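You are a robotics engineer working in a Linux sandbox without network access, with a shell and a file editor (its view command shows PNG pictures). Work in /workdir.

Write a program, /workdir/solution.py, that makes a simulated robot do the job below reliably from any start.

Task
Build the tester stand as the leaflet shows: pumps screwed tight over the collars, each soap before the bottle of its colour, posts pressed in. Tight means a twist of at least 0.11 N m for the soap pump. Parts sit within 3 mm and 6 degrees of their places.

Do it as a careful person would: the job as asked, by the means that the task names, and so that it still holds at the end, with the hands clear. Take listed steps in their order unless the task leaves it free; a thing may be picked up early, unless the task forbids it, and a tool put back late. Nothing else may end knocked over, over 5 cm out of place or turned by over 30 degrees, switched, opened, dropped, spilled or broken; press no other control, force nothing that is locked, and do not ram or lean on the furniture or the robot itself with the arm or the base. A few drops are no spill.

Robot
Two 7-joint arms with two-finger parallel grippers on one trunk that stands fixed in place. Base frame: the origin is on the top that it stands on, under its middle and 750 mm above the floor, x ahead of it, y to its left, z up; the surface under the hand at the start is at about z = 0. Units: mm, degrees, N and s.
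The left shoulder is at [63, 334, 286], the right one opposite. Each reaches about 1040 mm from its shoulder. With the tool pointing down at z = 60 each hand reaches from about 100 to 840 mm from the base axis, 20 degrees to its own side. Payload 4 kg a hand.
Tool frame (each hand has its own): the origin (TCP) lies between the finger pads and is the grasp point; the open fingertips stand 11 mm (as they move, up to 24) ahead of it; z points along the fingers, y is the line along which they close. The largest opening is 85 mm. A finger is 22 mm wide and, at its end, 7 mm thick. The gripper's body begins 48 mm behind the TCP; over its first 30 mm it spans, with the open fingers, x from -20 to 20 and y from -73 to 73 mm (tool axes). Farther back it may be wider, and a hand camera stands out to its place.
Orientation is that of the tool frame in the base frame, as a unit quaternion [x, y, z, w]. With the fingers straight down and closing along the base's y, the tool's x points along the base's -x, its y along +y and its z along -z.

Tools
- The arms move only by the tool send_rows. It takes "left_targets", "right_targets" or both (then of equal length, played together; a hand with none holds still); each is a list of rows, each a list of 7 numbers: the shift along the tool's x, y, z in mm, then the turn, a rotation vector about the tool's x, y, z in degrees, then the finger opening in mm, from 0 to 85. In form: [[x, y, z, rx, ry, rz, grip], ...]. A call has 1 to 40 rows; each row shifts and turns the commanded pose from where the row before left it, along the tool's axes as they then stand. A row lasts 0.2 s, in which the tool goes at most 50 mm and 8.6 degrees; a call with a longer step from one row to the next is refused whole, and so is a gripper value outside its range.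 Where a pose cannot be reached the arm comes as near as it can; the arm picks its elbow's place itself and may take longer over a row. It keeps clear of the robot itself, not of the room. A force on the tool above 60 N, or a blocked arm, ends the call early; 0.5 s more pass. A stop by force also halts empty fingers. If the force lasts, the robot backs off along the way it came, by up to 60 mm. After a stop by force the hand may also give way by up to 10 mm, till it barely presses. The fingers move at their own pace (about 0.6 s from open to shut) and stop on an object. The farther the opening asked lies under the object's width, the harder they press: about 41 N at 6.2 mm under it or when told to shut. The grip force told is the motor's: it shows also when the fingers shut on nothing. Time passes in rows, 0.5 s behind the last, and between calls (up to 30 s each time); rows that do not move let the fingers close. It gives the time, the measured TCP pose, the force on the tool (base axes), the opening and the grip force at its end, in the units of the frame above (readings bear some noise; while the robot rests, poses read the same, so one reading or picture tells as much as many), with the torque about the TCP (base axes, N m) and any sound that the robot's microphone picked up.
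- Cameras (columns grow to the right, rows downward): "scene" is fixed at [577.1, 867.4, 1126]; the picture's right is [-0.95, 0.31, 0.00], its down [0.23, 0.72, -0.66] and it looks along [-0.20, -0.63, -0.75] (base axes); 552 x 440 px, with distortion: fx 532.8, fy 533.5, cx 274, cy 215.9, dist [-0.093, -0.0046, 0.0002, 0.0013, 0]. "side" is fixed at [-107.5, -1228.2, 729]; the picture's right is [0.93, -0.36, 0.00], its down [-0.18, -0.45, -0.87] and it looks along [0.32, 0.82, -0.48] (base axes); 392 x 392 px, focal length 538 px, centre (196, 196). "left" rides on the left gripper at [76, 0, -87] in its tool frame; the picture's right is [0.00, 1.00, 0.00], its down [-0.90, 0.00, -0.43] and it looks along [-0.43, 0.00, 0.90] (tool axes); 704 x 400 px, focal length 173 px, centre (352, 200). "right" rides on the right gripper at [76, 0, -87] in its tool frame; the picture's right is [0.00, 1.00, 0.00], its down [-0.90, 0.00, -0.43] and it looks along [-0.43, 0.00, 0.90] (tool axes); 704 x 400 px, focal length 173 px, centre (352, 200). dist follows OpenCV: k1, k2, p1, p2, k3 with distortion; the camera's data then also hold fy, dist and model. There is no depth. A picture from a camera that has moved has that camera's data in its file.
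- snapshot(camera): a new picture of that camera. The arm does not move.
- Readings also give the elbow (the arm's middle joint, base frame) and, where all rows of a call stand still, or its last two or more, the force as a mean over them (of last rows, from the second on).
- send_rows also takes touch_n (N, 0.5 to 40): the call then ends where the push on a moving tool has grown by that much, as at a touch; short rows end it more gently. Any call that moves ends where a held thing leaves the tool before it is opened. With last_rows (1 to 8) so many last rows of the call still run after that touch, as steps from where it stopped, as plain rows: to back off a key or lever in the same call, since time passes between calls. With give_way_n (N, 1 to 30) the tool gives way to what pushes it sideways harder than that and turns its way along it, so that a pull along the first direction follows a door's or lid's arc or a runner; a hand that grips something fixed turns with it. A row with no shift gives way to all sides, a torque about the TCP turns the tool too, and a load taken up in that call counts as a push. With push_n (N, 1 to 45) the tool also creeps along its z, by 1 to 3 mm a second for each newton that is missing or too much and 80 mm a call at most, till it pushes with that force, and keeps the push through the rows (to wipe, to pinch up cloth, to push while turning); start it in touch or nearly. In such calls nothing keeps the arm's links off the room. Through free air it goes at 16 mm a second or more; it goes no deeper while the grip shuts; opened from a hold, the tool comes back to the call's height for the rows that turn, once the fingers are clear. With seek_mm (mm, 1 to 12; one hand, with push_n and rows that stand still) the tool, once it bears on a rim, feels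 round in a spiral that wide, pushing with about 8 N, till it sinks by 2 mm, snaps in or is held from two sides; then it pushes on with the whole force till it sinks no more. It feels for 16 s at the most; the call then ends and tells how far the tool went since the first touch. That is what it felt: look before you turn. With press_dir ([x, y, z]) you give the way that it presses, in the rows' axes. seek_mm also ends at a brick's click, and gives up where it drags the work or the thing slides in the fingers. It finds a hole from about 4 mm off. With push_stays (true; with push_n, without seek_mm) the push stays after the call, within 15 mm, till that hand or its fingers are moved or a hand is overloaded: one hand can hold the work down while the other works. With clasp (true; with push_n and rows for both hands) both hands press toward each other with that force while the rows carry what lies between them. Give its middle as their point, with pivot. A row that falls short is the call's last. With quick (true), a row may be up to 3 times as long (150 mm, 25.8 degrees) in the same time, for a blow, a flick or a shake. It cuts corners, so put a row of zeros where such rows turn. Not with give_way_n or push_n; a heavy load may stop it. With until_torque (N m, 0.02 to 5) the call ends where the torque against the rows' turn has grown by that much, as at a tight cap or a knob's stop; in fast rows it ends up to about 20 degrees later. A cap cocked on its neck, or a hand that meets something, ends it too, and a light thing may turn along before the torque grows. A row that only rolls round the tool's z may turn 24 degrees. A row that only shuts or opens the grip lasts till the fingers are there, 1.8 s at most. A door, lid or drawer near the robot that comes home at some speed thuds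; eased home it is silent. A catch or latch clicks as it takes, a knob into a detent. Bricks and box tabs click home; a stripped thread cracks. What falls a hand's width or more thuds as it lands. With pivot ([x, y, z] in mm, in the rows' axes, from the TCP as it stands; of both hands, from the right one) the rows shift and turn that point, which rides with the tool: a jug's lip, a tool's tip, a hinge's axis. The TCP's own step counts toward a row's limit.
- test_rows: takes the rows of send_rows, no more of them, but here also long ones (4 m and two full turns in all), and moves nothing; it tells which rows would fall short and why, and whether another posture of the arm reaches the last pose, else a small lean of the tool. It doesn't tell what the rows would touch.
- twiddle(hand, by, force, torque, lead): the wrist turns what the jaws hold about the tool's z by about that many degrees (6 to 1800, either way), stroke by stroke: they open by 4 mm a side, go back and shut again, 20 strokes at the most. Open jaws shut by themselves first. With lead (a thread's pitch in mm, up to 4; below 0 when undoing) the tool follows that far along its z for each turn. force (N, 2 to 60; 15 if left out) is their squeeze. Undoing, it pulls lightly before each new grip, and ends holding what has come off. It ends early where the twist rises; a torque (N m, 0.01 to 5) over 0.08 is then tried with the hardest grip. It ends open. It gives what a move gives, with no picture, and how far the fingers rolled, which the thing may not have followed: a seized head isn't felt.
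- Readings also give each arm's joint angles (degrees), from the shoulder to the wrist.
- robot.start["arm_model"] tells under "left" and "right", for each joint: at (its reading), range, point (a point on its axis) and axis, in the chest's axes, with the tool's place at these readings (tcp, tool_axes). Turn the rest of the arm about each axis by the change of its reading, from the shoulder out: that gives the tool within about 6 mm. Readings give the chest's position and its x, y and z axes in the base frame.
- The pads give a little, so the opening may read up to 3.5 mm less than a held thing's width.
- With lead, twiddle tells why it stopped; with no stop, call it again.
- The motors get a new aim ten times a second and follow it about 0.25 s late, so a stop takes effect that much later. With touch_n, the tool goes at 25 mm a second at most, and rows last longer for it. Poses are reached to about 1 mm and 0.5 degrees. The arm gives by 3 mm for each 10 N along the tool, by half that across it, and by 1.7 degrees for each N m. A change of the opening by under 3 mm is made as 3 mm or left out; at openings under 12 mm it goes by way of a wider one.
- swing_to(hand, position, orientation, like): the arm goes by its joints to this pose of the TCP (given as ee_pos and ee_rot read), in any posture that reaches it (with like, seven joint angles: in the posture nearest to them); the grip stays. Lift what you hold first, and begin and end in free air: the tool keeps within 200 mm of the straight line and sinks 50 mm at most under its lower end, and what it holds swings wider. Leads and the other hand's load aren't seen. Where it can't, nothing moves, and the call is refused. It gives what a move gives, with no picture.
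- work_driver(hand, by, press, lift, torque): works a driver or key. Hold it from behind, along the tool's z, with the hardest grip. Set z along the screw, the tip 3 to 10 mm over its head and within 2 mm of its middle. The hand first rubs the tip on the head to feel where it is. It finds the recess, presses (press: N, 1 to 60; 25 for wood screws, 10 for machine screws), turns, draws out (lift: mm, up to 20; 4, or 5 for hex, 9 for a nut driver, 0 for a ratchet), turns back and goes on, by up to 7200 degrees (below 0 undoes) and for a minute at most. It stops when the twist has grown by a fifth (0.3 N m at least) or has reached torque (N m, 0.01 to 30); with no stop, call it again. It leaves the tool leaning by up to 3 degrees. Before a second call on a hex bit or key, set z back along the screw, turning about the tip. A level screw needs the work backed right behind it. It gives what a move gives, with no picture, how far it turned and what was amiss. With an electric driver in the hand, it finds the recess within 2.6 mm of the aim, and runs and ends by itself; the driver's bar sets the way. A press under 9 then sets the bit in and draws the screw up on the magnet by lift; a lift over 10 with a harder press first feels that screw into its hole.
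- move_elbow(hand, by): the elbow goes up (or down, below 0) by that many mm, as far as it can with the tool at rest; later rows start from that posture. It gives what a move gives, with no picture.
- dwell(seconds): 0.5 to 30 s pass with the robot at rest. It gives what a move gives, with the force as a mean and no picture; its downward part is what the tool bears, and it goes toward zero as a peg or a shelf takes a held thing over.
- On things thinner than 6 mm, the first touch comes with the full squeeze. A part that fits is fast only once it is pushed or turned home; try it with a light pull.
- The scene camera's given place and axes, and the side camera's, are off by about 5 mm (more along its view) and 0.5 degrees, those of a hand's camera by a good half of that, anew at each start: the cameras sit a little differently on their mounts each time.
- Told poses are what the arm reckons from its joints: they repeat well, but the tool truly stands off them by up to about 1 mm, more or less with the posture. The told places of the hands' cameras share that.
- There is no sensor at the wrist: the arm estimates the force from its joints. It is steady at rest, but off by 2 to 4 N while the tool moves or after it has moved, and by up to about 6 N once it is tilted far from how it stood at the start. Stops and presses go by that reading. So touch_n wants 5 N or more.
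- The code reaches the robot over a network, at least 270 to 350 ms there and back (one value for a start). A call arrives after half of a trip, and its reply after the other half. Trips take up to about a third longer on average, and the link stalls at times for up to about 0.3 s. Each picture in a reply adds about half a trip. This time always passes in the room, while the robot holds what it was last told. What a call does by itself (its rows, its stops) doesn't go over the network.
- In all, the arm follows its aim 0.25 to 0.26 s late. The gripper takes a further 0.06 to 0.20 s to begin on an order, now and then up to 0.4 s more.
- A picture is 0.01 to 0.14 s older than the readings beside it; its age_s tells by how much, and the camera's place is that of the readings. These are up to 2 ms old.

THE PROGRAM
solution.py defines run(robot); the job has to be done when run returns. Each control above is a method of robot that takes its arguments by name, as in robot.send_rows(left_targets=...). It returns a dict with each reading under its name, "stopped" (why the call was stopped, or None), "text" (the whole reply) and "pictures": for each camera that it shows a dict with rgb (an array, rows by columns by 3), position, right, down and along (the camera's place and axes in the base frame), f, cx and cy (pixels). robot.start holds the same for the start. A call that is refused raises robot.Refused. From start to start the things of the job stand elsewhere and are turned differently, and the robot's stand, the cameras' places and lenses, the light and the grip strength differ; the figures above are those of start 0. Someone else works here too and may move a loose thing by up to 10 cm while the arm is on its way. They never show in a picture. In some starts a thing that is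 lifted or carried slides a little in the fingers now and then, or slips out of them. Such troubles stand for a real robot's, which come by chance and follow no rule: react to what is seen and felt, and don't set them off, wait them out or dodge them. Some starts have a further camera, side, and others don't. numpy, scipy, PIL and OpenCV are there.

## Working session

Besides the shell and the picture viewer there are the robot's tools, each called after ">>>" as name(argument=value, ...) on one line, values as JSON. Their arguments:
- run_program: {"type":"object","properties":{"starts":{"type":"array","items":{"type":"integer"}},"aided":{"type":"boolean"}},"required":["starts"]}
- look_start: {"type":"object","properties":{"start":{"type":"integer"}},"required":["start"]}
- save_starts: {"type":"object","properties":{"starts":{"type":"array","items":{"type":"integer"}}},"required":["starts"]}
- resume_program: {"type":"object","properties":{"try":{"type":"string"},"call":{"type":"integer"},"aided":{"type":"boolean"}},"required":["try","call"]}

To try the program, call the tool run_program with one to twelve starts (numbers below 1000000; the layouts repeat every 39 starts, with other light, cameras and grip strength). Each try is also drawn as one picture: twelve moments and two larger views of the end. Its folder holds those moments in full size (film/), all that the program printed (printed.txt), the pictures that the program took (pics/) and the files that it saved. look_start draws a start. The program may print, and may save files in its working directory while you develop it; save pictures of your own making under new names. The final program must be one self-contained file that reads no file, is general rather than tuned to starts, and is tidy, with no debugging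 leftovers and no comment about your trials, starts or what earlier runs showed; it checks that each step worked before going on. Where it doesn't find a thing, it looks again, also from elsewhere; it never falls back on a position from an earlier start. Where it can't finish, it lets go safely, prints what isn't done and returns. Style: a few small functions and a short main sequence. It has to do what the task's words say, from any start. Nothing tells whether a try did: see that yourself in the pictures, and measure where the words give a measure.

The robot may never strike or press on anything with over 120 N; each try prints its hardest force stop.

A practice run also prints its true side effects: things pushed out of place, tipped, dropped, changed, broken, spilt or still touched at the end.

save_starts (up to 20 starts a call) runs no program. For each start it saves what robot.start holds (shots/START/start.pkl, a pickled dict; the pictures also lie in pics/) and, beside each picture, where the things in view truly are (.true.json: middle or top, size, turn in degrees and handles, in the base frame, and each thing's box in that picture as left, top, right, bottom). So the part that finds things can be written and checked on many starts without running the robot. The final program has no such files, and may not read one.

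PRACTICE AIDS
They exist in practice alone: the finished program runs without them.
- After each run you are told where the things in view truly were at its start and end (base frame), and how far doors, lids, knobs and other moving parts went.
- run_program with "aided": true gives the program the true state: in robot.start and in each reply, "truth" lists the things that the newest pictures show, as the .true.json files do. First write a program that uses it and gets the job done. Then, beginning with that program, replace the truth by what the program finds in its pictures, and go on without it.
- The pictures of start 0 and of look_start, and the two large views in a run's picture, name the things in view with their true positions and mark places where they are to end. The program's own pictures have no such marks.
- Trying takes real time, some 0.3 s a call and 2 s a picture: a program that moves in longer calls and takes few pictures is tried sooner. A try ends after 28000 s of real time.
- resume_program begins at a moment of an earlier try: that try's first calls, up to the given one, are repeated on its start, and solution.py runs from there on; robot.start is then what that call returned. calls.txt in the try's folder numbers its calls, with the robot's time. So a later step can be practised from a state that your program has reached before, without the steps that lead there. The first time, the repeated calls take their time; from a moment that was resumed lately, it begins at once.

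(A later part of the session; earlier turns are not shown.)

>>> run_program(starts=[4,5])

```text
start 4: the program crashed; ended at 10 s after 2 calls; force stops 0; side effects: none; picture: runs/020_start4/film.png
truly, at the start (base frame, mm): tester stand base middle [335.0, 87.0, 18.0], turned -133.0 degrees; ginger tester bottle middle [600.0, 359.0, 46.0], turned 29.0 degrees; tester collar middle [631.0, 443.0, 5.0], turned 13.0 degrees; soap dish middle [-2.0, 206.0, 9.0], turned -55.0 degrees; round ginger soap middle [69.0, 138.0, 11.0], turned -20.0 degrees; lotus tester bottle middle [239.0, 389.0, 46.0], turned 166.0 degrees; tester collar middle [205.0, 306.0, 5.0], turned 77.0 degrees; soap dish middle [-69.0, -198.0, 9.0], turned 12.0 degrees; round lotus soap middle [178.0, -246.0, 11.0], turned 39.0 degrees; seaweed tester bottle middle [447.0, 319.0, 46.0], turned -71.0 degrees; tester collar middle [371.0, 346.0, 5.0], turned -113.0 degrees; soap dish middle [-101.0, 55.0, 9.0], turned -120.0 degrees; round seaweed soap middle [149.0, 193.0, 11.0], turned -93.0 degrees; scent strip holder middle [111.0, -19.0, 37.0], turned -38.0 degrees; hand care sign middle [142.0, -138.0, 36.0], turned -156.0 degrees; soap pump middle [604.0, 161.0, 10.0], turned -67.0 degrees
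truly, at the end (base frame, mm): tester stand base middle [335.0, 87.0, 18.0], turned -133.0 degrees; ginger tester bottle middle [600.0, 359.0, 46.0], turned 29.0 degrees; tester collar middle [631.0, 443.0, 5.0], turned 13.0 degrees; soap dish middle [-2.0, 206.0, 9.0], turned -55.0 degrees; round ginger soap middle [69.0, 138.0, 11.0], turned -20.0 degrees; lotus tester bottle middle [239.0, 389.0, 46.0], turned 166.0 degrees; tester collar middle [205.0, 306.0, 5.0], turned 77.0 degrees; soap dish middle [-69.0, -198.0, 9.0], turned 12.0 degrees; round lotus soap middle [178.0, -246.0, 11.0], turned 39.0 degrees; seaweed tester bottle middle [447.0, 319.0, 46.0], turned -71.0 degrees; tester collar middle [371.0, 346.0, 5.0], turned -113.0 degrees; soap dish middle [-101.0, 55.0, 9.0], turned -120.0 degrees; round seaweed soap middle [149.0, 193.0, 11.0], turned -93.0 degrees; scent strip holder middle [111.0, -19.0, 37.0], turned -38.0 degrees; hand care sign middle [142.0, -138.0, 36.0], turned -156.0 degrees; soap pump middle [604.0, 161.0, 10.0], turned -67.0 degrees
  1 l send_  [415.1 350.0 339.7 yaw -179.9 lean 0.0] w85.2 F[-1.  -0.2  0.7] q3 76 
  2 l swing  [415.4 349.6 340.5 yaw 3.3 lean 0.3] w85.2 F[0.2 0.5 0.7] q3 2 
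Traceback (most recent call last):
  File "solution.py", line 1050, in run
    wake(world)
    ~~~~^^^^^^^
  File "solution.py", line 995, in wake
    travel(world, arm, arm.rest)
    ~~~~~~^^^^^^^^^^^^^^^^^^^^^^
  File "solution.py", line 944, in travel
    opening = round(max(arm.told("width"), arm.opening))
TypeError: type numpy.ndarray doesn't define __round__ method

start 5: the program crashed; ended at 11 s after 2 calls; force stops 0; side effects: none; picture: runs/020_start5/film.png
truly, at the start (base frame, mm): tester stand base middle [350.0, -100.0, 18.0], turned -90.0 degrees; ginger tester bottle middle [151.0, 64.0, 46.0], turned 168.0 degrees; tester collar middle [354.0, 109.0, 5.0], turned 130.0 degrees; soap dish middle [145.0, -242.0, 9.0], turned -70.0 degrees; round ginger soap middle [372.0, -356.0, 11.0], turned -107.0 degrees; lotus tester bottle middle [307.0, 249.0, 46.0], turned -5.0 degrees; tester collar middle [373.0, 313.0, 5.0], turned -117.0 degrees; soap dish middle [293.0, -500.0, 9.0], turned -121.0 degrees; round lotus soap middle [243.0, -332.0, 11.0], turned 114.0 degrees; seaweed tester bottle middle [534.0, 263.0, 46.0], turned 164.0 degrees; tester collar middle [132.0, 148.0, 5.0], turned 60.0 degrees; soap dish middle [209.0, -504.0, 9.0], turned 180.0 degrees; round seaweed soap middle [610.0, -403.0, 11.0], turned 120.0 degrees; scent strip holder middle [181.0, -77.0, 37.0], turned 0.0 degrees; hand care sign middle [465.0, -420.0, 36.0], turned -90.0 degrees; soap pump middle [575.0, 138.0, 10.0], turned 32.0 degrees
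truly, at the end (base frame, mm): tester stand base middle [350.0, -100.0, 18.0], turned -90.0 degrees; ginger tester bottle middle [151.0, 64.0, 46.0], turned 168.0 degrees; tester collar middle [354.0, 109.0, 5.0], turned 130.0 degrees; soap dish middle [145.0, -242.0, 9.0], turned -70.0 degrees; round ginger soap middle [372.0, -356.0, 11.0], turned -107.0 degrees; lotus tester bottle middle [307.0, 249.0, 46.0], turned -5.0 degrees; tester collar middle [373.0, 313.0, 5.0], turned -117.0 degrees; soap dish middle [293.0, -500.0, 9.0], turned -121.0 degrees; round lotus soap middle [243.0, -332.0, 11.0], turned 114.0 degrees; seaweed tester bottle middle [534.0, 263.0, 46.0], turned 164.0 degrees; tester collar middle [132.0, 148.0, 5.0], turned 60.0 degrees; soap dish middle [209.0, -504.0, 9.0], turned 180.0 degrees; round seaweed soap middle [610.0, -403.0, 11.0], turned 120.0 degrees; scent strip holder middle [181.0, -77.0, 37.0], turned 0.0 degrees; hand care sign middle [465.0, -420.0, 36.0], turned -90.0 degrees; soap pump middle [575.0, 138.0, 10.0], turned 32.0 degrees
  1 l send_  [354.1 90.4 339.7 yaw -180.0 lean 0.2] w85.2 F[-1.4 -0.5  0.8] q3 -3 
  2 l swing  [354.6 90.2 339.8 yaw -39.4 lean 0.3] w85.2 F[-0.3 -0.4  0.5] q3 1 
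Traceback (most recent call last):
  File "solution.py", line 1050, in run
    wake(world)
    ~~~~^^^^^^^
  File "solution.py", line 995, in wake
    travel(world, arm, arm.rest)
    ~~~~~~^^^^^^^^^^^^^^^^^^^^^^
  File "solution.py", line 944, in travel
    opening = round(max(arm.told("width"), arm.opening))
TypeError: type numpy.ndarray doesn't define __round__ method
```

```bash
cd /workdir; cat build.sh; wc -l src/*.py dev/*.py; cat src/a_head.py src/b_view.py
```

```text
#!/bin/bash
# usage: build.sh [extra files...]  -> solution.py
cd /workdir; cat src/*.py "$@" > solution.py; python3 -m py_compile solution.py && wc -l solution.py
   66 src/a_head.py
  143 src/b_view.py
  142 src/c_things.py
  106 src/d_fit.py
   83 src/d_search.py
  137 src/e_arm.py
  170 src/f_plan.py
  163 src/g_world.py
   32 dev/base.py
   21 dev/common.py
   34 dev/dbg.py
   33 dev/dims.py
   12 dev/dims2.py
    7 dev/dims3.py
   33 dev/dims4.py
   18 dev/lay.py
    9 dev/leaf.py
   48 dev/lib.py
   19 dev/mont.py
   29 dev/ortho0.py
   11 dev/sh.py
   51 dev/survey0.py
    6 dev/t1.py
   13 dev/t10.py
   12 dev/t11.py
   24 dev/t12.py
   16 dev/t13.py
   16 dev/t14.py
    9 dev/t15.py
   14 dev/t16.py
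    9 dev/t17.py
   17 dev/t2.py
   29 dev/t3.py
   13 dev/t4.py
   15 dev/t5.py
   24 dev/t6.py
   31 dev/t7.py
   20 dev/t8.py
   18 dev/t9.py
   19 dev/tab.py
   35 dev/tab2.py
   19 dev/x1.py
    9 dev/x2.py
   19 dev/xh.py
 1754 total
"""Builds the tester stand of the leaflet with two arms. Units: mm, degrees, N."""
from collections import namedtuple
from functools import cache

import cv2
import numpy as np
from scipy.ndimage import gaussian_filter1d
from scipy.spatial import ConvexHull
from scipy.spatial.transform import Rotation

HANDS = ("left", "right")
UP = np.array([0.0, 0.0, 1.0])
FAR = 1e4
inv, norm = np.linalg.inv, np.linalg.norm


class Trouble(Exception):
    """A step did not work."""


# ---------------------------------------------------------------- poses

def pose(position=(0, 0, 0), yaw=0.0, pitch=0.0, roll=0.0):
    """A 4 x 4 pose; it turns about z, then about the new y, then about the new z."""
    T = np.eye(4)
    T[:3, :3] = Rotation.from_euler("ZYZ", [yaw, pitch, roll], degrees=True).as_matrix()
    T[:3, 3] = position
    return T


def shifted(T, shift):
    T = T.copy()
    T[..., :3, 3] += shift
    return T


def twist(x):
    """The pose for a shift x[:3] and a rotation vector x[3:]."""
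    x = np.array(x, float)
    T = np.tile(np.eye(4), x.shape[:-1] + (1, 1))
    T[..., :3, :3] = Rotation.from_rotvec(x[..., 3:], degrees=True).as_matrix()
    T[..., :3, 3] = x[..., :3]
    return T


def apply(T, points):
    """The points moved by a pose, or by each of a stack of poses."""
    return points @ np.swapaxes(T[..., :3, :3], -1, -2) + (T[:3, 3] if T.ndim == 2 else T[:, None, :3, 3])


def heading(v):
    return np.degrees(np.arctan2(v[1], v[0]))


def wrap(angle, period=360.0):
    return (angle + period / 2) % period - period / 2


def spin_of(T):
    """How far a pose is turned about z, apart from its lean."""
    return heading([T[0, 0] + T[1, 1], T[1, 0] - T[0, 1]])


def lean_of(T):
    """How far the z axis of a pose, or of each of a stack, is off the upright."""
    return np.degrees(np.arccos(np.clip(T[..., 2, 2], -1, 1)))


# ---------------------------------------------------------------- pictures

def log_colour(rgb, blur):
    """Per pixel log(G / R), log(G / B) and log(G)."""
    L = np.log(cv2.GaussianBlur(rgb.astype("f4"), (0, 0), blur) + 4)
    return np.dstack([L[..., 1] - L[..., 0], L[..., 1] - L[..., 2], L[..., 1]])


def settle(colours, centre, radius):
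    """The mode of the colours next to a guess of its hue."""
    for _ in range(5):
        near = colours[norm(colours[:, :2] - centre[:2], axis=1) < radius]
        if len(near) < 60:
            break
        centre = np.median(near, axis=0)
    return centre


def table_colour(rgb, known=None):
    """The green of the table, which serves as the white card of each picture."""
    colours = log_colour(rgb, 1.2)[::3, ::3].reshape(-1, 3)
    colours = colours[colours[:, 2] > 3.9]
    if known is None:
        grey = settle(colours, np.array([-0.02, 0.04, 5.0]), 0.07)
        known = grey + [0.16, 0.045, 0.0]
    return settle(colours, known, 0.05)


HUES = {  # hue, its tolerance, least saturation
    "wood": (113, 16, 0.22), "yellow": (101, 11, 0.3), "red": (178, 14, 0.3), "pink": (-161, 17, 0.13),
    "teal": (-1, 16, 0.3), "blue": (-48, 20, 0.25), "purple": (-105, 20, 0.2), "green": (76, 14, 0.25),
    "orange": (120, 14, 0.4),
}


def ramp(x, low, high):
    return np.clip((x - low) / (high - low), 0, 1)


class View:
    """A picture with its camera; colours are told relative to the table's."""

    def __init__(self, data, table):
        self.rgb, self.table = data["rgb"], table
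        self.scale = np.array([data["f"], data.get("fy", data["f"])])
        self.centre = np.array([data["cx"], data["cy"]]) - 0.5
        self.dist = data.get("dist")
        self.told = np.eye(4)
        self.told[:3] = np.array([data[k] for k in ("right", "down", "along", "position")]).T
        self.T = self.told
        self.colour = log_colour(self.rgb, 0.7) - table.astype("f4")
        self.shade = self.rgb.astype("f4") / np.float32(np.exp(table[2]))
        self.rim = np.pad(np.zeros(np.array(self.rgb.shape[:2]) - 8, "f4"), 4, constant_values=FAR)
        self.blind = self.rim
        self.maps = {}

    def project(self, points):
        """Pixels and depths of points."""
        p = (points - self.T[:3, 3]) @ self.T[:3, :3]
        xy = p[..., :2] / np.maximum(p[..., 2:], 1.0)
        if self.dist is not None:
            r = np.minimum((xy ** 2).sum(-1, keepdims=True), 1.0)
            xy = xy * (1 + self.dist[0] * r + self.dist[1] * r * r)
        return xy * self.scale + self.centre, p[..., 2]

    def paint(self, image, corners, value):
        """Fills what a convex body covers in the picture."""
        depth = (corners - self.T[:3, 3]) @ self.T[:3, 2] - 10
        front, back = corners[depth > 0, None], corners[depth <= 0]
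        if len(front):
            share = depth[depth > 0, None] / (depth[depth > 0, None] - depth[depth <= 0])
            cut = (front + share[..., None] * (back - front)).reshape(-1, 3)
            uv = self.project(np.vstack([front[:, 0], cut]))[0]
            cv2.fillConvexPoly(image, cv2.convexHull(np.int32(uv * 8)), float(value), shift=3)

    def mask_hand(self, opening):
        image = self.rim.copy()
        for solid in gripper(opening)[:10]:
            self.paint(image, apply(self.tool, solid.corners), FAR)
        self.blind = cv2.dilate(image, np.ones((5, 5)))

    def cover(self, things):
        """Per pixel, the height below which one of the things, or the gripper, may hide a point."""
        image = np.full(self.blind.shape, -FAR, "f4")
        bodies = [apply(thing.T, solid.corners) for thing in things for solid in thing.solids]
        for top, i in sorted((body[:, 2].max(), i) for i, body in enumerate(bodies)):
            self.paint(image, bodies[i], top)
        return np.where(self.blind > 0, self.blind, cv2.dilate(image, np.ones((3, 3))))

    def likeness(self, colour):
        """Per pixel, from 0 to 1, how well it has this colour."""
        if colour not in self.maps:
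            a, b, light = self.colour[..., 0] + 0.14, self.colour[..., 1] + 0.05, self.colour[..., 2]
            saturation = np.hypot(a, b)
            if colour in HUES:
                hue, tolerance, least = HUES[colour]
                off = np.abs(wrap(np.degrees(np.arctan2(b, a)) - hue))
                like = ramp(off, 1.3 * tolerance, 0.7 * tolerance) * ramp(saturation, 0.7 * least, 1.1 * least)
                like *= ramp(light, -2.0, -1.6)
            elif colour == "white":
                like = ramp(a, 0.1, 0.05) * ramp(saturation, 0.16, 0.11) * ramp(light, -0.9, -0.5)
            elif colour == "steel":
                like = ramp(a, 0.1, 0.05) * ramp(saturation, 0.2, 0.13)
            elif colour == "paper":
                like = ramp(a, 0.1, 0.05)
            elif colour == "dark":
                like = ramp(light, -0.15, -0.35)
            elif colour == "black":
                like = ramp(light, -0.6, -1.0) * ramp(saturation, 0.32, 0.22)
            else:
                like = ramp(light, -0.3, -0.6) * ramp(b, -0.15, -0.08) * ramp(saturation, 0.5, 0.4)
            self.maps[colour] = like.astype("f4")
        return self.maps[colour]

    def table_mask(self):
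        c = cv2.GaussianBlur(self.colour, (0, 0), 1.0)
        mask = (np.hypot(c[..., 0], c[..., 1]) < 0.065) & (c[..., 2] > -1.0)
        return mask.astype("u1")


def read(image, uv, blend=cv2.INTER_LINEAR):
    """The image's values at a 2-d array of pixel places."""
    return cv2.remap(image, uv.astype("f4"), None, blend, borderMode=cv2.BORDER_REPLICATE)


def find_table(views):
    """The table's frame: the origin in its right corner at the wall, x into the wall."""
    grid = np.dstack([*np.mgrid[-600:1200:5.0, -1200:1200:5.0], np.zeros((360, 480))])
    seen = np.zeros(grid.shape[:2], "u1")
    for view in views:
        mask = cv2.morphologyEx(view.table_mask(), cv2.MORPH_OPEN, np.ones((5, 5)))
        seen |= read(mask * (view.blind == 0), view.project(grid)[0])
    _, labels, stats, _ = cv2.connectedComponentsWithStats(cv2.dilate(seen, np.ones((5, 5))))
    points = grid[(seen > 0) & (stats[labels, 4] > 1500)]

    def limits(yaw):
        return np.percentile(apply(pose(yaw=-yaw), points[::3]), [0.1, 99.9], axis=0)

    yaw = min(np.arange(-80, 80, 0.5), key=lambda a: np.ptp(limits(a)[:, 0]))
    low, high = limits(yaw)
    return pose(yaw=yaw) @ pose([high[0], low[1], 0])
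```

```bash
cd /workdir; cat src/c_things.py src/d_fit.py src/d_search.py
```

```text
# ---------------------------------------------------------------- shapes

def circle(radius, z, x=0.0, y=0.0, n=32):
    a = np.linspace(0, 2 * np.pi, n, endpoint=False)
    return np.c_[x + radius * np.cos(a), y + radius * np.sin(a), np.full(n, z)]


def rectangle(half_x, half_y, z, x=0.0, y=0.0):
    return np.array([[1, 1, 0], [-1, 1, 0], [-1, -1, 0], [1, -1, 0]]) * [half_x, half_y, 0] + [x, y, z]


def spread(a, b, spacing):
    """Arrays from a to b, both included, whose points lie at most that far apart."""
    return np.linspace(a, b, int(np.max(norm(b - a, axis=-1)) / spacing) + 2)


class Solid:
    """A convex body between a lower and an upper rim; bevel breaks its edges."""

    def __init__(self, low, high, bevel=0.0):
        self.rims = np.array([low, high])
        self.centre = self.rims.mean((0, 1))
        cuts = 1 - np.eye(3) if len(low) == 4 else np.array([[0, 0, 1], [1, 1, 0]])
        self.corners = np.unique(np.vstack([self.inset(bevel * cut) for cut in cuts]).reshape(-1, 3), axis=0)
        self.planes = np.unique(ConvexHull(self.corners).equations.round(5), axis=0)

    def inset(self, cut):
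        middle = np.concatenate([self.rims.mean(1, keepdims=True)[..., :2], np.full((2, 1, 1), self.centre[2])], -1)
        half = np.abs(self.rims - middle).max(1, keepdims=True)
        return middle + (self.rims - middle) * np.maximum(half - cut, 0.3) / half

    def skin(self, cut, spacing):
        """Points on the sides, which are first drawn in by cut."""
        rims = self.inset(cut)[:, ::1 if self.rims.shape[1] == 4 else 4]
        sides = [spread(rims[:, k - 1], rims[:, k], spacing)[1:] for k in range(rims.shape[1])]
        return spread(*np.vstack(sides).swapaxes(0, 1), spacing).reshape(-1, 3)

    def distance(self, points):
        return (points @ self.planes[:, :3].T + self.planes[:, 3]).max(-1)


def box(z0, z1, half_x, half_y, x=0.0, y=0.0, bevel=0.0):
    return Solid(rectangle(half_x, half_y, z0, x, y), rectangle(half_x, half_y, z1, x, y), bevel)


def cylinder(z0, z1, radius, bevel=0.0):
    return Solid(circle(radius, z0), circle(radius, z1), bevel)


SHAPES = {
    "base": [box(0, 20, 155, 102), box(0, 36, 155, 58.5, y=43.5)],
    "bottle": [box(0, 70, 20, 20, bevel=2), cylinder(70, 92, 10.8)],
    "collar": [cylinder(0, 10, 19, 0.5)],
    "pump": [cylinder(0, 17, 14.4, 0.7), cylinder(17, 30, 4.2), cylinder(30, 40.5, 10, 0.8),
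             box(32, 37, 7.5, 3.3, x=16), cylinder(-18.5, 0, 5.6, 0.8), cylinder(-71.5, -18, 2.3)],
    "dish": [cylinder(0, 18, 27.6, 1)],
    "soap": [cylinder(0, 22, 19.5, 2.5)],
    "holder": [cylinder(57, 61, 20), cylinder(61, 74, 13)],
    "post": [box(90, 140, 11, 8), box(0, 90, 11, 8)],
    "sign": [box(0, 62, 125, 1.5)],
    "foot": [box(0, 5, 40, 20), box(0, 24, 40, 8)],
    "rack": [box(80, 86, 132, 22), box(0, 4, 132, 28), box(0, 86, 2, 22, x=130), box(0, 86, 2, 22, x=-130)],
    "leaflet": [box(0, 3, 100, 210), Solid(rectangle(100, 210, 3), rectangle(2, 210, 264, x=46))],
    "wall": [box(0, 1200, 150, 1400, x=150, y=800)],
    "carton": [box(0, 52, 37.5, 15)],
    "column": [cylinder(0, 230, 48), cylinder(230, 650, 60)],
    "arm": [box(320, 800, 230, 75, x=110)],
    "mast": [cylinder(0, 55, 52), box(55, 102, 95, 34, x=-38),
             Solid(rectangle(25, 18, 100, x=-15), rectangle(30, 18, 900, x=-125))],
    "pads": [box(-25.8, 9.5, 10.25, 3.5, y=y) for y in (-46.3, 46.3)],
}
COLOURS = {"base": "wood", "collar": "red", "pump": "white", "dish": "white", "holder": "steel", "post": "black",
           "sign": "slate", "foot": "blue", "rack": "blue", "leaflet": "paper", "pads": "dark"}
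RIMS = {
    "base": [rectangle(20.7, 20.7, 34.4, x, 19) for x in (-106, -34, 38)]
    + [rectangle(11.4, 8.4, 34.4, x, 79) for x in (-100, 100)]
    + [circle(20.7, 34.6, 112, 19), rectangle(32.8, 19.8, 20.2, 113, -61)],
    "bottle": [circle(8.2, 92)],
    "collar": [circle(11.9, 10)],
}


class Thing:
    """A thing with its pose T, which is None while it isn't found."""

    def __init__(self, kind, T=None, colour=None):
        self.kind, self.T, self.colour, self.solids = kind, T, colour or COLOURS.get(kind), SHAPES[kind]
        self.placed = False
        corners = np.vstack([solid.corners for solid in self.solids])
        self.middle = (corners.min(0) + corners.max(0)) / 2
        self.radius = norm(corners - self.middle, axis=1).max()
        spacing, gap = max(14, self.radius / 5), max(6, self.radius / 20)
        seen = self.solids[:1] if kind == "leaflet" else self.solids
        self.inner = np.vstack([solid.skin(gap / 2, spacing) for solid in seen])
        outer = np.vstack([solid.skin([-gap, -gap, 2], spacing * 1.3) for solid in seen])
        self.outer = outer[np.min([solid.distance(outer) for solid in self.solids], axis=0) > gap / 2]
        self.skin = np.vstack([solid.skin(0, spacing) for solid in self.solids])
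        if kind == "holder":  # its body is a mirror, which pictures hardly show
            self.skin = np.vstack([self.skin, circle(20, 0, n=8)])

    def __repr__(self):
        return self.kind if self.kind in COLOURS else f"{self.colour} {self.kind}"

    @property
    def centre(self):
        return apply(self.T, self.middle)

    def distance(self, points):
        local = apply(inv(self.T), points)
        return np.min([solid.distance(local) for solid in self.solids], axis=0)


def fingertip(opening):
    """How far the fingertips stand ahead of the TCP."""
    return 24.3 - 57.15 * (1 - np.cos(np.arcsin((opening / 2 - 5) / 57.15)))


@cache
def gripper(opening):
    """The hand's solids in the tool frame: eight for the fingers, two for the palm, then what stands farther back."""
    half, tip, knee = opening / 2, fingertip(opening), -60 - 0.3 * opening

    def face(z, inner, outer, half_x):
        return rectangle(half_x, (outer - inner) / 2, z, 0, (outer + inner) / 2)

    faces = [face(tip, half, half + 7.3, 11), face(tip - 36, half, half + 17, 11.5),
             face(tip - 46, half - 1, half + 33, 16), face(knee, 8, 66 + 0.12 * opening, 20), face(-98, 0, 70, 20)]
    fingers = [Solid(a * [1, side, 1], b * [1, side, 1]) for a, b in zip(faces, faces[1:]) for side in (1, -1)]
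    return fingers + [Solid(rectangle(20, 19, -48), rectangle(30, 43, -85)), cylinder(-150, -90, 40),
                      box(-128, -81, 14, 19, x=-43), Solid(rectangle(18, 20, -87, 79), rectangle(30, 20, -125, 68)),
                      box(-170, -128, 22, 48, x=60), cylinder(-350, -150, 46)]


@cache
def hand_skin(opening, width):
    """Points on the hand, with its fingertips both at the opening and nearly closed on the width."""
    solids = gripper(opening)
    tips = [solid.skin(0, 6) for solid in solids[:2] + gripper(min(width + 4, opening))[:2]]
    fronts = [solid.inset([cut, cut, 0]).reshape(-1, 3)[::3] for solid in solids[8:13] for cut in (8, 16)]
    return np.vstack(tips + fronts + [solid.skin(0, 14 if i < 13 else 30) for i, solid in enumerate(solids) if i > 1])


# ---------------------------------------------------------------- fitting shapes to edges

def along_loop(view, T, loop):
    """Points every few pixels along a closed line, with its outward normals in the picture."""
    uv, depth = view.project(apply(T, loop))
    if depth.min() < 15:
        return np.zeros((0, 3)), np.zeros((0, 2))
    step = np.roll(uv, -1, 0) - uv
    length = norm(step, axis=1) + 1e-9
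    turn = np.sign((uv[:, 0] * step[:, 1] - uv[:, 1] * step[:, 0]).sum())
    ends = np.cumsum(length)
    at = np.arange(0.7, ends[-1], np.clip(ends[-1] / 70, 2.0, 7.0))
    i = np.searchsorted(ends, at)
    rest = ((ends[i] - at) / length[i])[:, None]
    points = rest * loop[i] + (1 - rest) * np.roll(loop, -1, 0)[i]
    return points, turn * step[i, ::-1] * [1, -1] / length[i, None]


def outline(thing, view, cover):
    """The visible silhouette and rims: points in the thing's frame, normals, and which are rims."""
    shape = np.zeros(cover.shape, "u1")
    lines = []
    for solid in thing.solids:
        corners = apply(thing.T, solid.corners)
        view.paint(shape, corners, 1)
        hull = cv2.convexHull(view.project(corners)[0].astype("f4"), returnPoints=False)[:, 0]
        lines.append((*along_loop(view, thing.T, solid.corners[hull]), False))
    eye = apply(inv(thing.T), view.T[:3, 3])
    lines += [(*along_loop(view, thing.T, rim), True) for rim in RIMS.get(thing.kind, []) if eye[2] > rim[0, 2] + 20]
    points = np.vstack([line[0] for line in lines] + [np.zeros((1, 3))])
    normals = np.vstack([line[1] for line in lines] + [np.zeros((1, 2))])
    rim = np.concatenate([np.full(len(line[0]), line[2]) for line in lines] + [[False]])
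    world = apply(thing.T, points)
    uv = view.project(world)[0][None]
    keep = normals.any(1) & (rim | (read(shape, uv + 2 * normals)[0] == 0))
    keep &= read(cover, uv, cv2.INTER_NEAREST)[0] < world[:, 2] + 1
    return points[keep], normals[keep], rim[keep]


def find_edges(thing, view, cover, reach):
    """The outline's points and normals, and for each the pixel and strength of the edge next to it."""
    points, normals, rim = outline(thing, view, cover)
    if len(points) < 4:
        return points[:0], normals[:0], normals[:0], np.zeros(0)
    uv = view.project(apply(thing.T, points))[0]
    s = np.arange(-reach - 3, reach + 3.1, 0.5)
    lines = uv[:, None] + s[:, None] * normals[:, None]
    side = (normals[:, ::-1] * [1, -1])[:, None]
    profile = sum(read(view.shade, lines + k * side) for k in (-0.8, 0, 0.8)) / 3
    slope = gaussian_filter1d(profile, 1.5, axis=1, order=1)
    own = read(view.likeness(thing.colour), lines)
    leaves = np.clip(np.roll(own, 4, 1) - np.roll(own, -4, 1), 0, 1)
    strength = norm(slope, axis=2)
    fitting = np.where(rim[:, None], slope.sum(2) > 0, leaves)
    peak = (strength >= np.roll(strength, 1, 1)) & (strength > np.roll(strength, -1, 1)) & (np.abs(s) <= reach)
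    score = peak * np.sqrt(strength) * (0.05 + fitting) * np.exp(-0.5 * (s / reach) ** 2)
    row, best = np.arange(len(uv)), score.argmax(1).clip(1, len(s) - 2)
    a, b, c = (strength[row, best + k] for k in (-1, 0, 1))
    offset = s[best] + 0.25 * np.clip((c - a) / (2 * b - a - c + 1e-9), -1, 1)
    weight = np.minimum(b / 0.025, 1) * np.minimum(0.1 + 2 * fitting[row, best], 1) * (score[row, best] > 0)
    return points, normals, uv + offset[:, None] * normals, weight


def align(sights, place, sigma, reaches):
    """Finds the values x for place(x) at which the (thing, view, cover) sights show their edges best.

    sigma tells how far each value may be off. Returns the share of the outline that was matched.
    """
    sigma = np.array(sigma, float)
    x = np.zeros(len(sigma))
    for reach in reaches:
        place(x * sigma)
        edges = [(t, v, *find_edges(t, v, cover, reach)) for t, v, cover in sights]
        weight = np.concatenate([e[5] for e in edges] + [[]])
        if len(weight) < 10:
            return 0.0

        def miss(y):
            place(y * sigma)
            return np.concatenate([((v.project(apply(t.T, points))[0] - found) * normals).sum(1)
                                   for t, v, points, normals, found, _ in edges])

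        start = miss(x)
        J = np.array([(miss(x + 1e-3 * e) - start) / 1e-3 if wide else 0 * start
                      for e, wide in zip(np.eye(len(x)), sigma)]).T
        step, left = 0 * x, start
        for tolerance in np.geomspace(reach, max(reach / 5, 0.5), 6):
            w = weight / (1 + (left / tolerance) ** 2) ** 2
            step = -np.linalg.solve(J.T @ (J * w[:, None]) + np.eye(len(x)), J.T @ (w * start) + x)
            left = start + J @ step
        x = x + step
    place(x * sigma)
    return float(np.mean(weight * (np.abs(left) < 1.0)))


def refine(thing, covers, sigma, reaches=(6, 4, 2, 2), frame=None):
    """Moves the thing onto its edges; sigma is for shifts and turns in the given frame."""
    frame = pose(thing.centre) if frame is None else frame
    local = inv(frame) @ thing.T

    def place(x):
        thing.T = frame @ twist(x) @ local

    return align([(thing, view, cover) for view, cover in covers.items()], place, sigma, reaches)


# ---------------------------------------------------------------- searching for things

RANDOM = np.random.default_rng(0)


def support(points, colour, covers):
    """For a 2-d array of points, the share of the views that show the colour there."""
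    votes, total = 0.0, 0.03
    for view, cover in covers.items():
        uv, depth = view.project(points)
        weight = 9e4 / ((points - view.T[:3, 3]) ** 2).sum(-1)
        weight *= (depth > 20) & (read(cover, uv, cv2.INTER_NEAREST) < points[..., 2] + 1)
        votes, total = votes + weight * read(view.likeness(colour), uv), total + weight
    return votes / total


def contrast(thing, poses, covers):
    """For a stack of poses, how much more the thing's colour shows inside it than around it."""
    shares = support(apply(poses, np.vstack([thing.inner, thing.outer])), thing.colour, covers)
    return shares[:, :len(thing.inner)].mean(1) - 0.8 * shares[:, len(thing.inner):].mean(1)


def peaks(thing, covers, area, height, count):
    """The places at this height in the area (a grid of 4 mm) where the thing's colour stands out most."""
    field = support(area + height * UP, thing.colour, covers).astype("f4")
    width = np.clip(np.ptp(thing.solids[0].corners, axis=0)[:2].mean() / 2, 12, 100) / 4
    blob = cv2.GaussianBlur(field, (0, 0), 0.6 * width) - 0.9 * cv2.GaussianBlur(field, (0, 0), 1.8 * width)
    top = (blob == cv2.dilate(blob, np.ones((9, 9)))) & (blob > max(0.03, 0.35 * blob.max()))
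    return (area + height * UP)[top][np.argsort(-blob[top])[:count]]


def climb(thing, covers, rest, free):
    """Tries poses about a first guess, ever closer to the best ones.

    free tells how far they may differ in x, y, z, in the turn about the thing's own axis, in pitch and in yaw.
    """
    pivot = pose(apply(rest, thing.solids[0].centre), heading(rest[:3, 1]) - 90)
    x = RANDOM.uniform(-1, 1, (160, 6)) * free
    for share in np.geomspace(0.6, 0.05, 8):
        moves = twist(x * [0, 0, 0, 0, 0, 1]) @ twist(x * [1, 1, 1, 0, 1, 0])
        poses = pivot @ moves @ inv(pivot) @ rest @ twist(x[:, 3:4] * [0, 0, 0, 0, 0, 1])
        score = contrast(thing, poses, covers)
        x = np.tile(x[np.argsort(-score)[:5]], (10, 1))
        x[5:] += RANDOM.normal(size=(45, 6)) * RANDOM.integers(2, size=(45, 6)) * np.minimum(free, 70) * share
    return poses[score.argmax()], score.max()


def nearest(covers, point, count=5):
    """Of the views that have the point in sight, the nearest ones."""
    def order(view):
        uv, depth = view.project(point[None, None])
        hidden = depth[0, 0] < 20 or read(covers[view], uv)[0, 0] > point[2] + 1
        return norm(view.T[:3, 3] - point) + 500 * hidden
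    return {view: covers[view] for view in sorted(covers, key=order)[:count]}


RESTS = {  # how things may rest: the height of their origin, their pitch, and how free both are
    "pump": [(14.4, 90, 2, 8), (45, 60, 25, 25), (86, 0, 2, 8)],
    "post": [(4, 0, 0, 0)], "sign": [(5, 0, 0, 0)],
}


def guesses(thing, covers, area, count=5):
    """Rough poses for the thing in the area."""
    found, slack = [], min(4 + thing.radius ** 2 / 500, 45)
    for height, pitch, rise, lean in RESTS.get(thing.kind, [(0, 0, 0, 0)]):
        rest = pose(height * UP, 0, pitch)
        anchor = apply(rest, thing.solids[0].centre)
        free = [slack, slack, rise, 180 * (pitch > 0), lean, 180]
        found += [climb(thing, nearest(covers, point), shifted(rest, point - anchor), free)
                  for point in peaks(thing, covers, area, anchor[2], count)]
    found.sort(key=lambda f: -f[1])
    return [T for T, score in found[:count] if score > 0.6 * found[0][1]]


def judge(thing, T, covers):
    """Fits the thing from a rough pose; gives the merit of the fit, from 0 to 1, and the pose."""
    thing = Thing(thing.kind, T, thing.colour)
    near, free = nearest(covers, thing.centre), T[2, 2] < 0.9999
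    match = refine(thing, near, [4, 4, 4 * free, 5 * free, 5 * free, 6], (8, 5, 3, 2, 2))
    return match * max(contrast(thing, thing.T[None], near)[0], 0), thing.T
```

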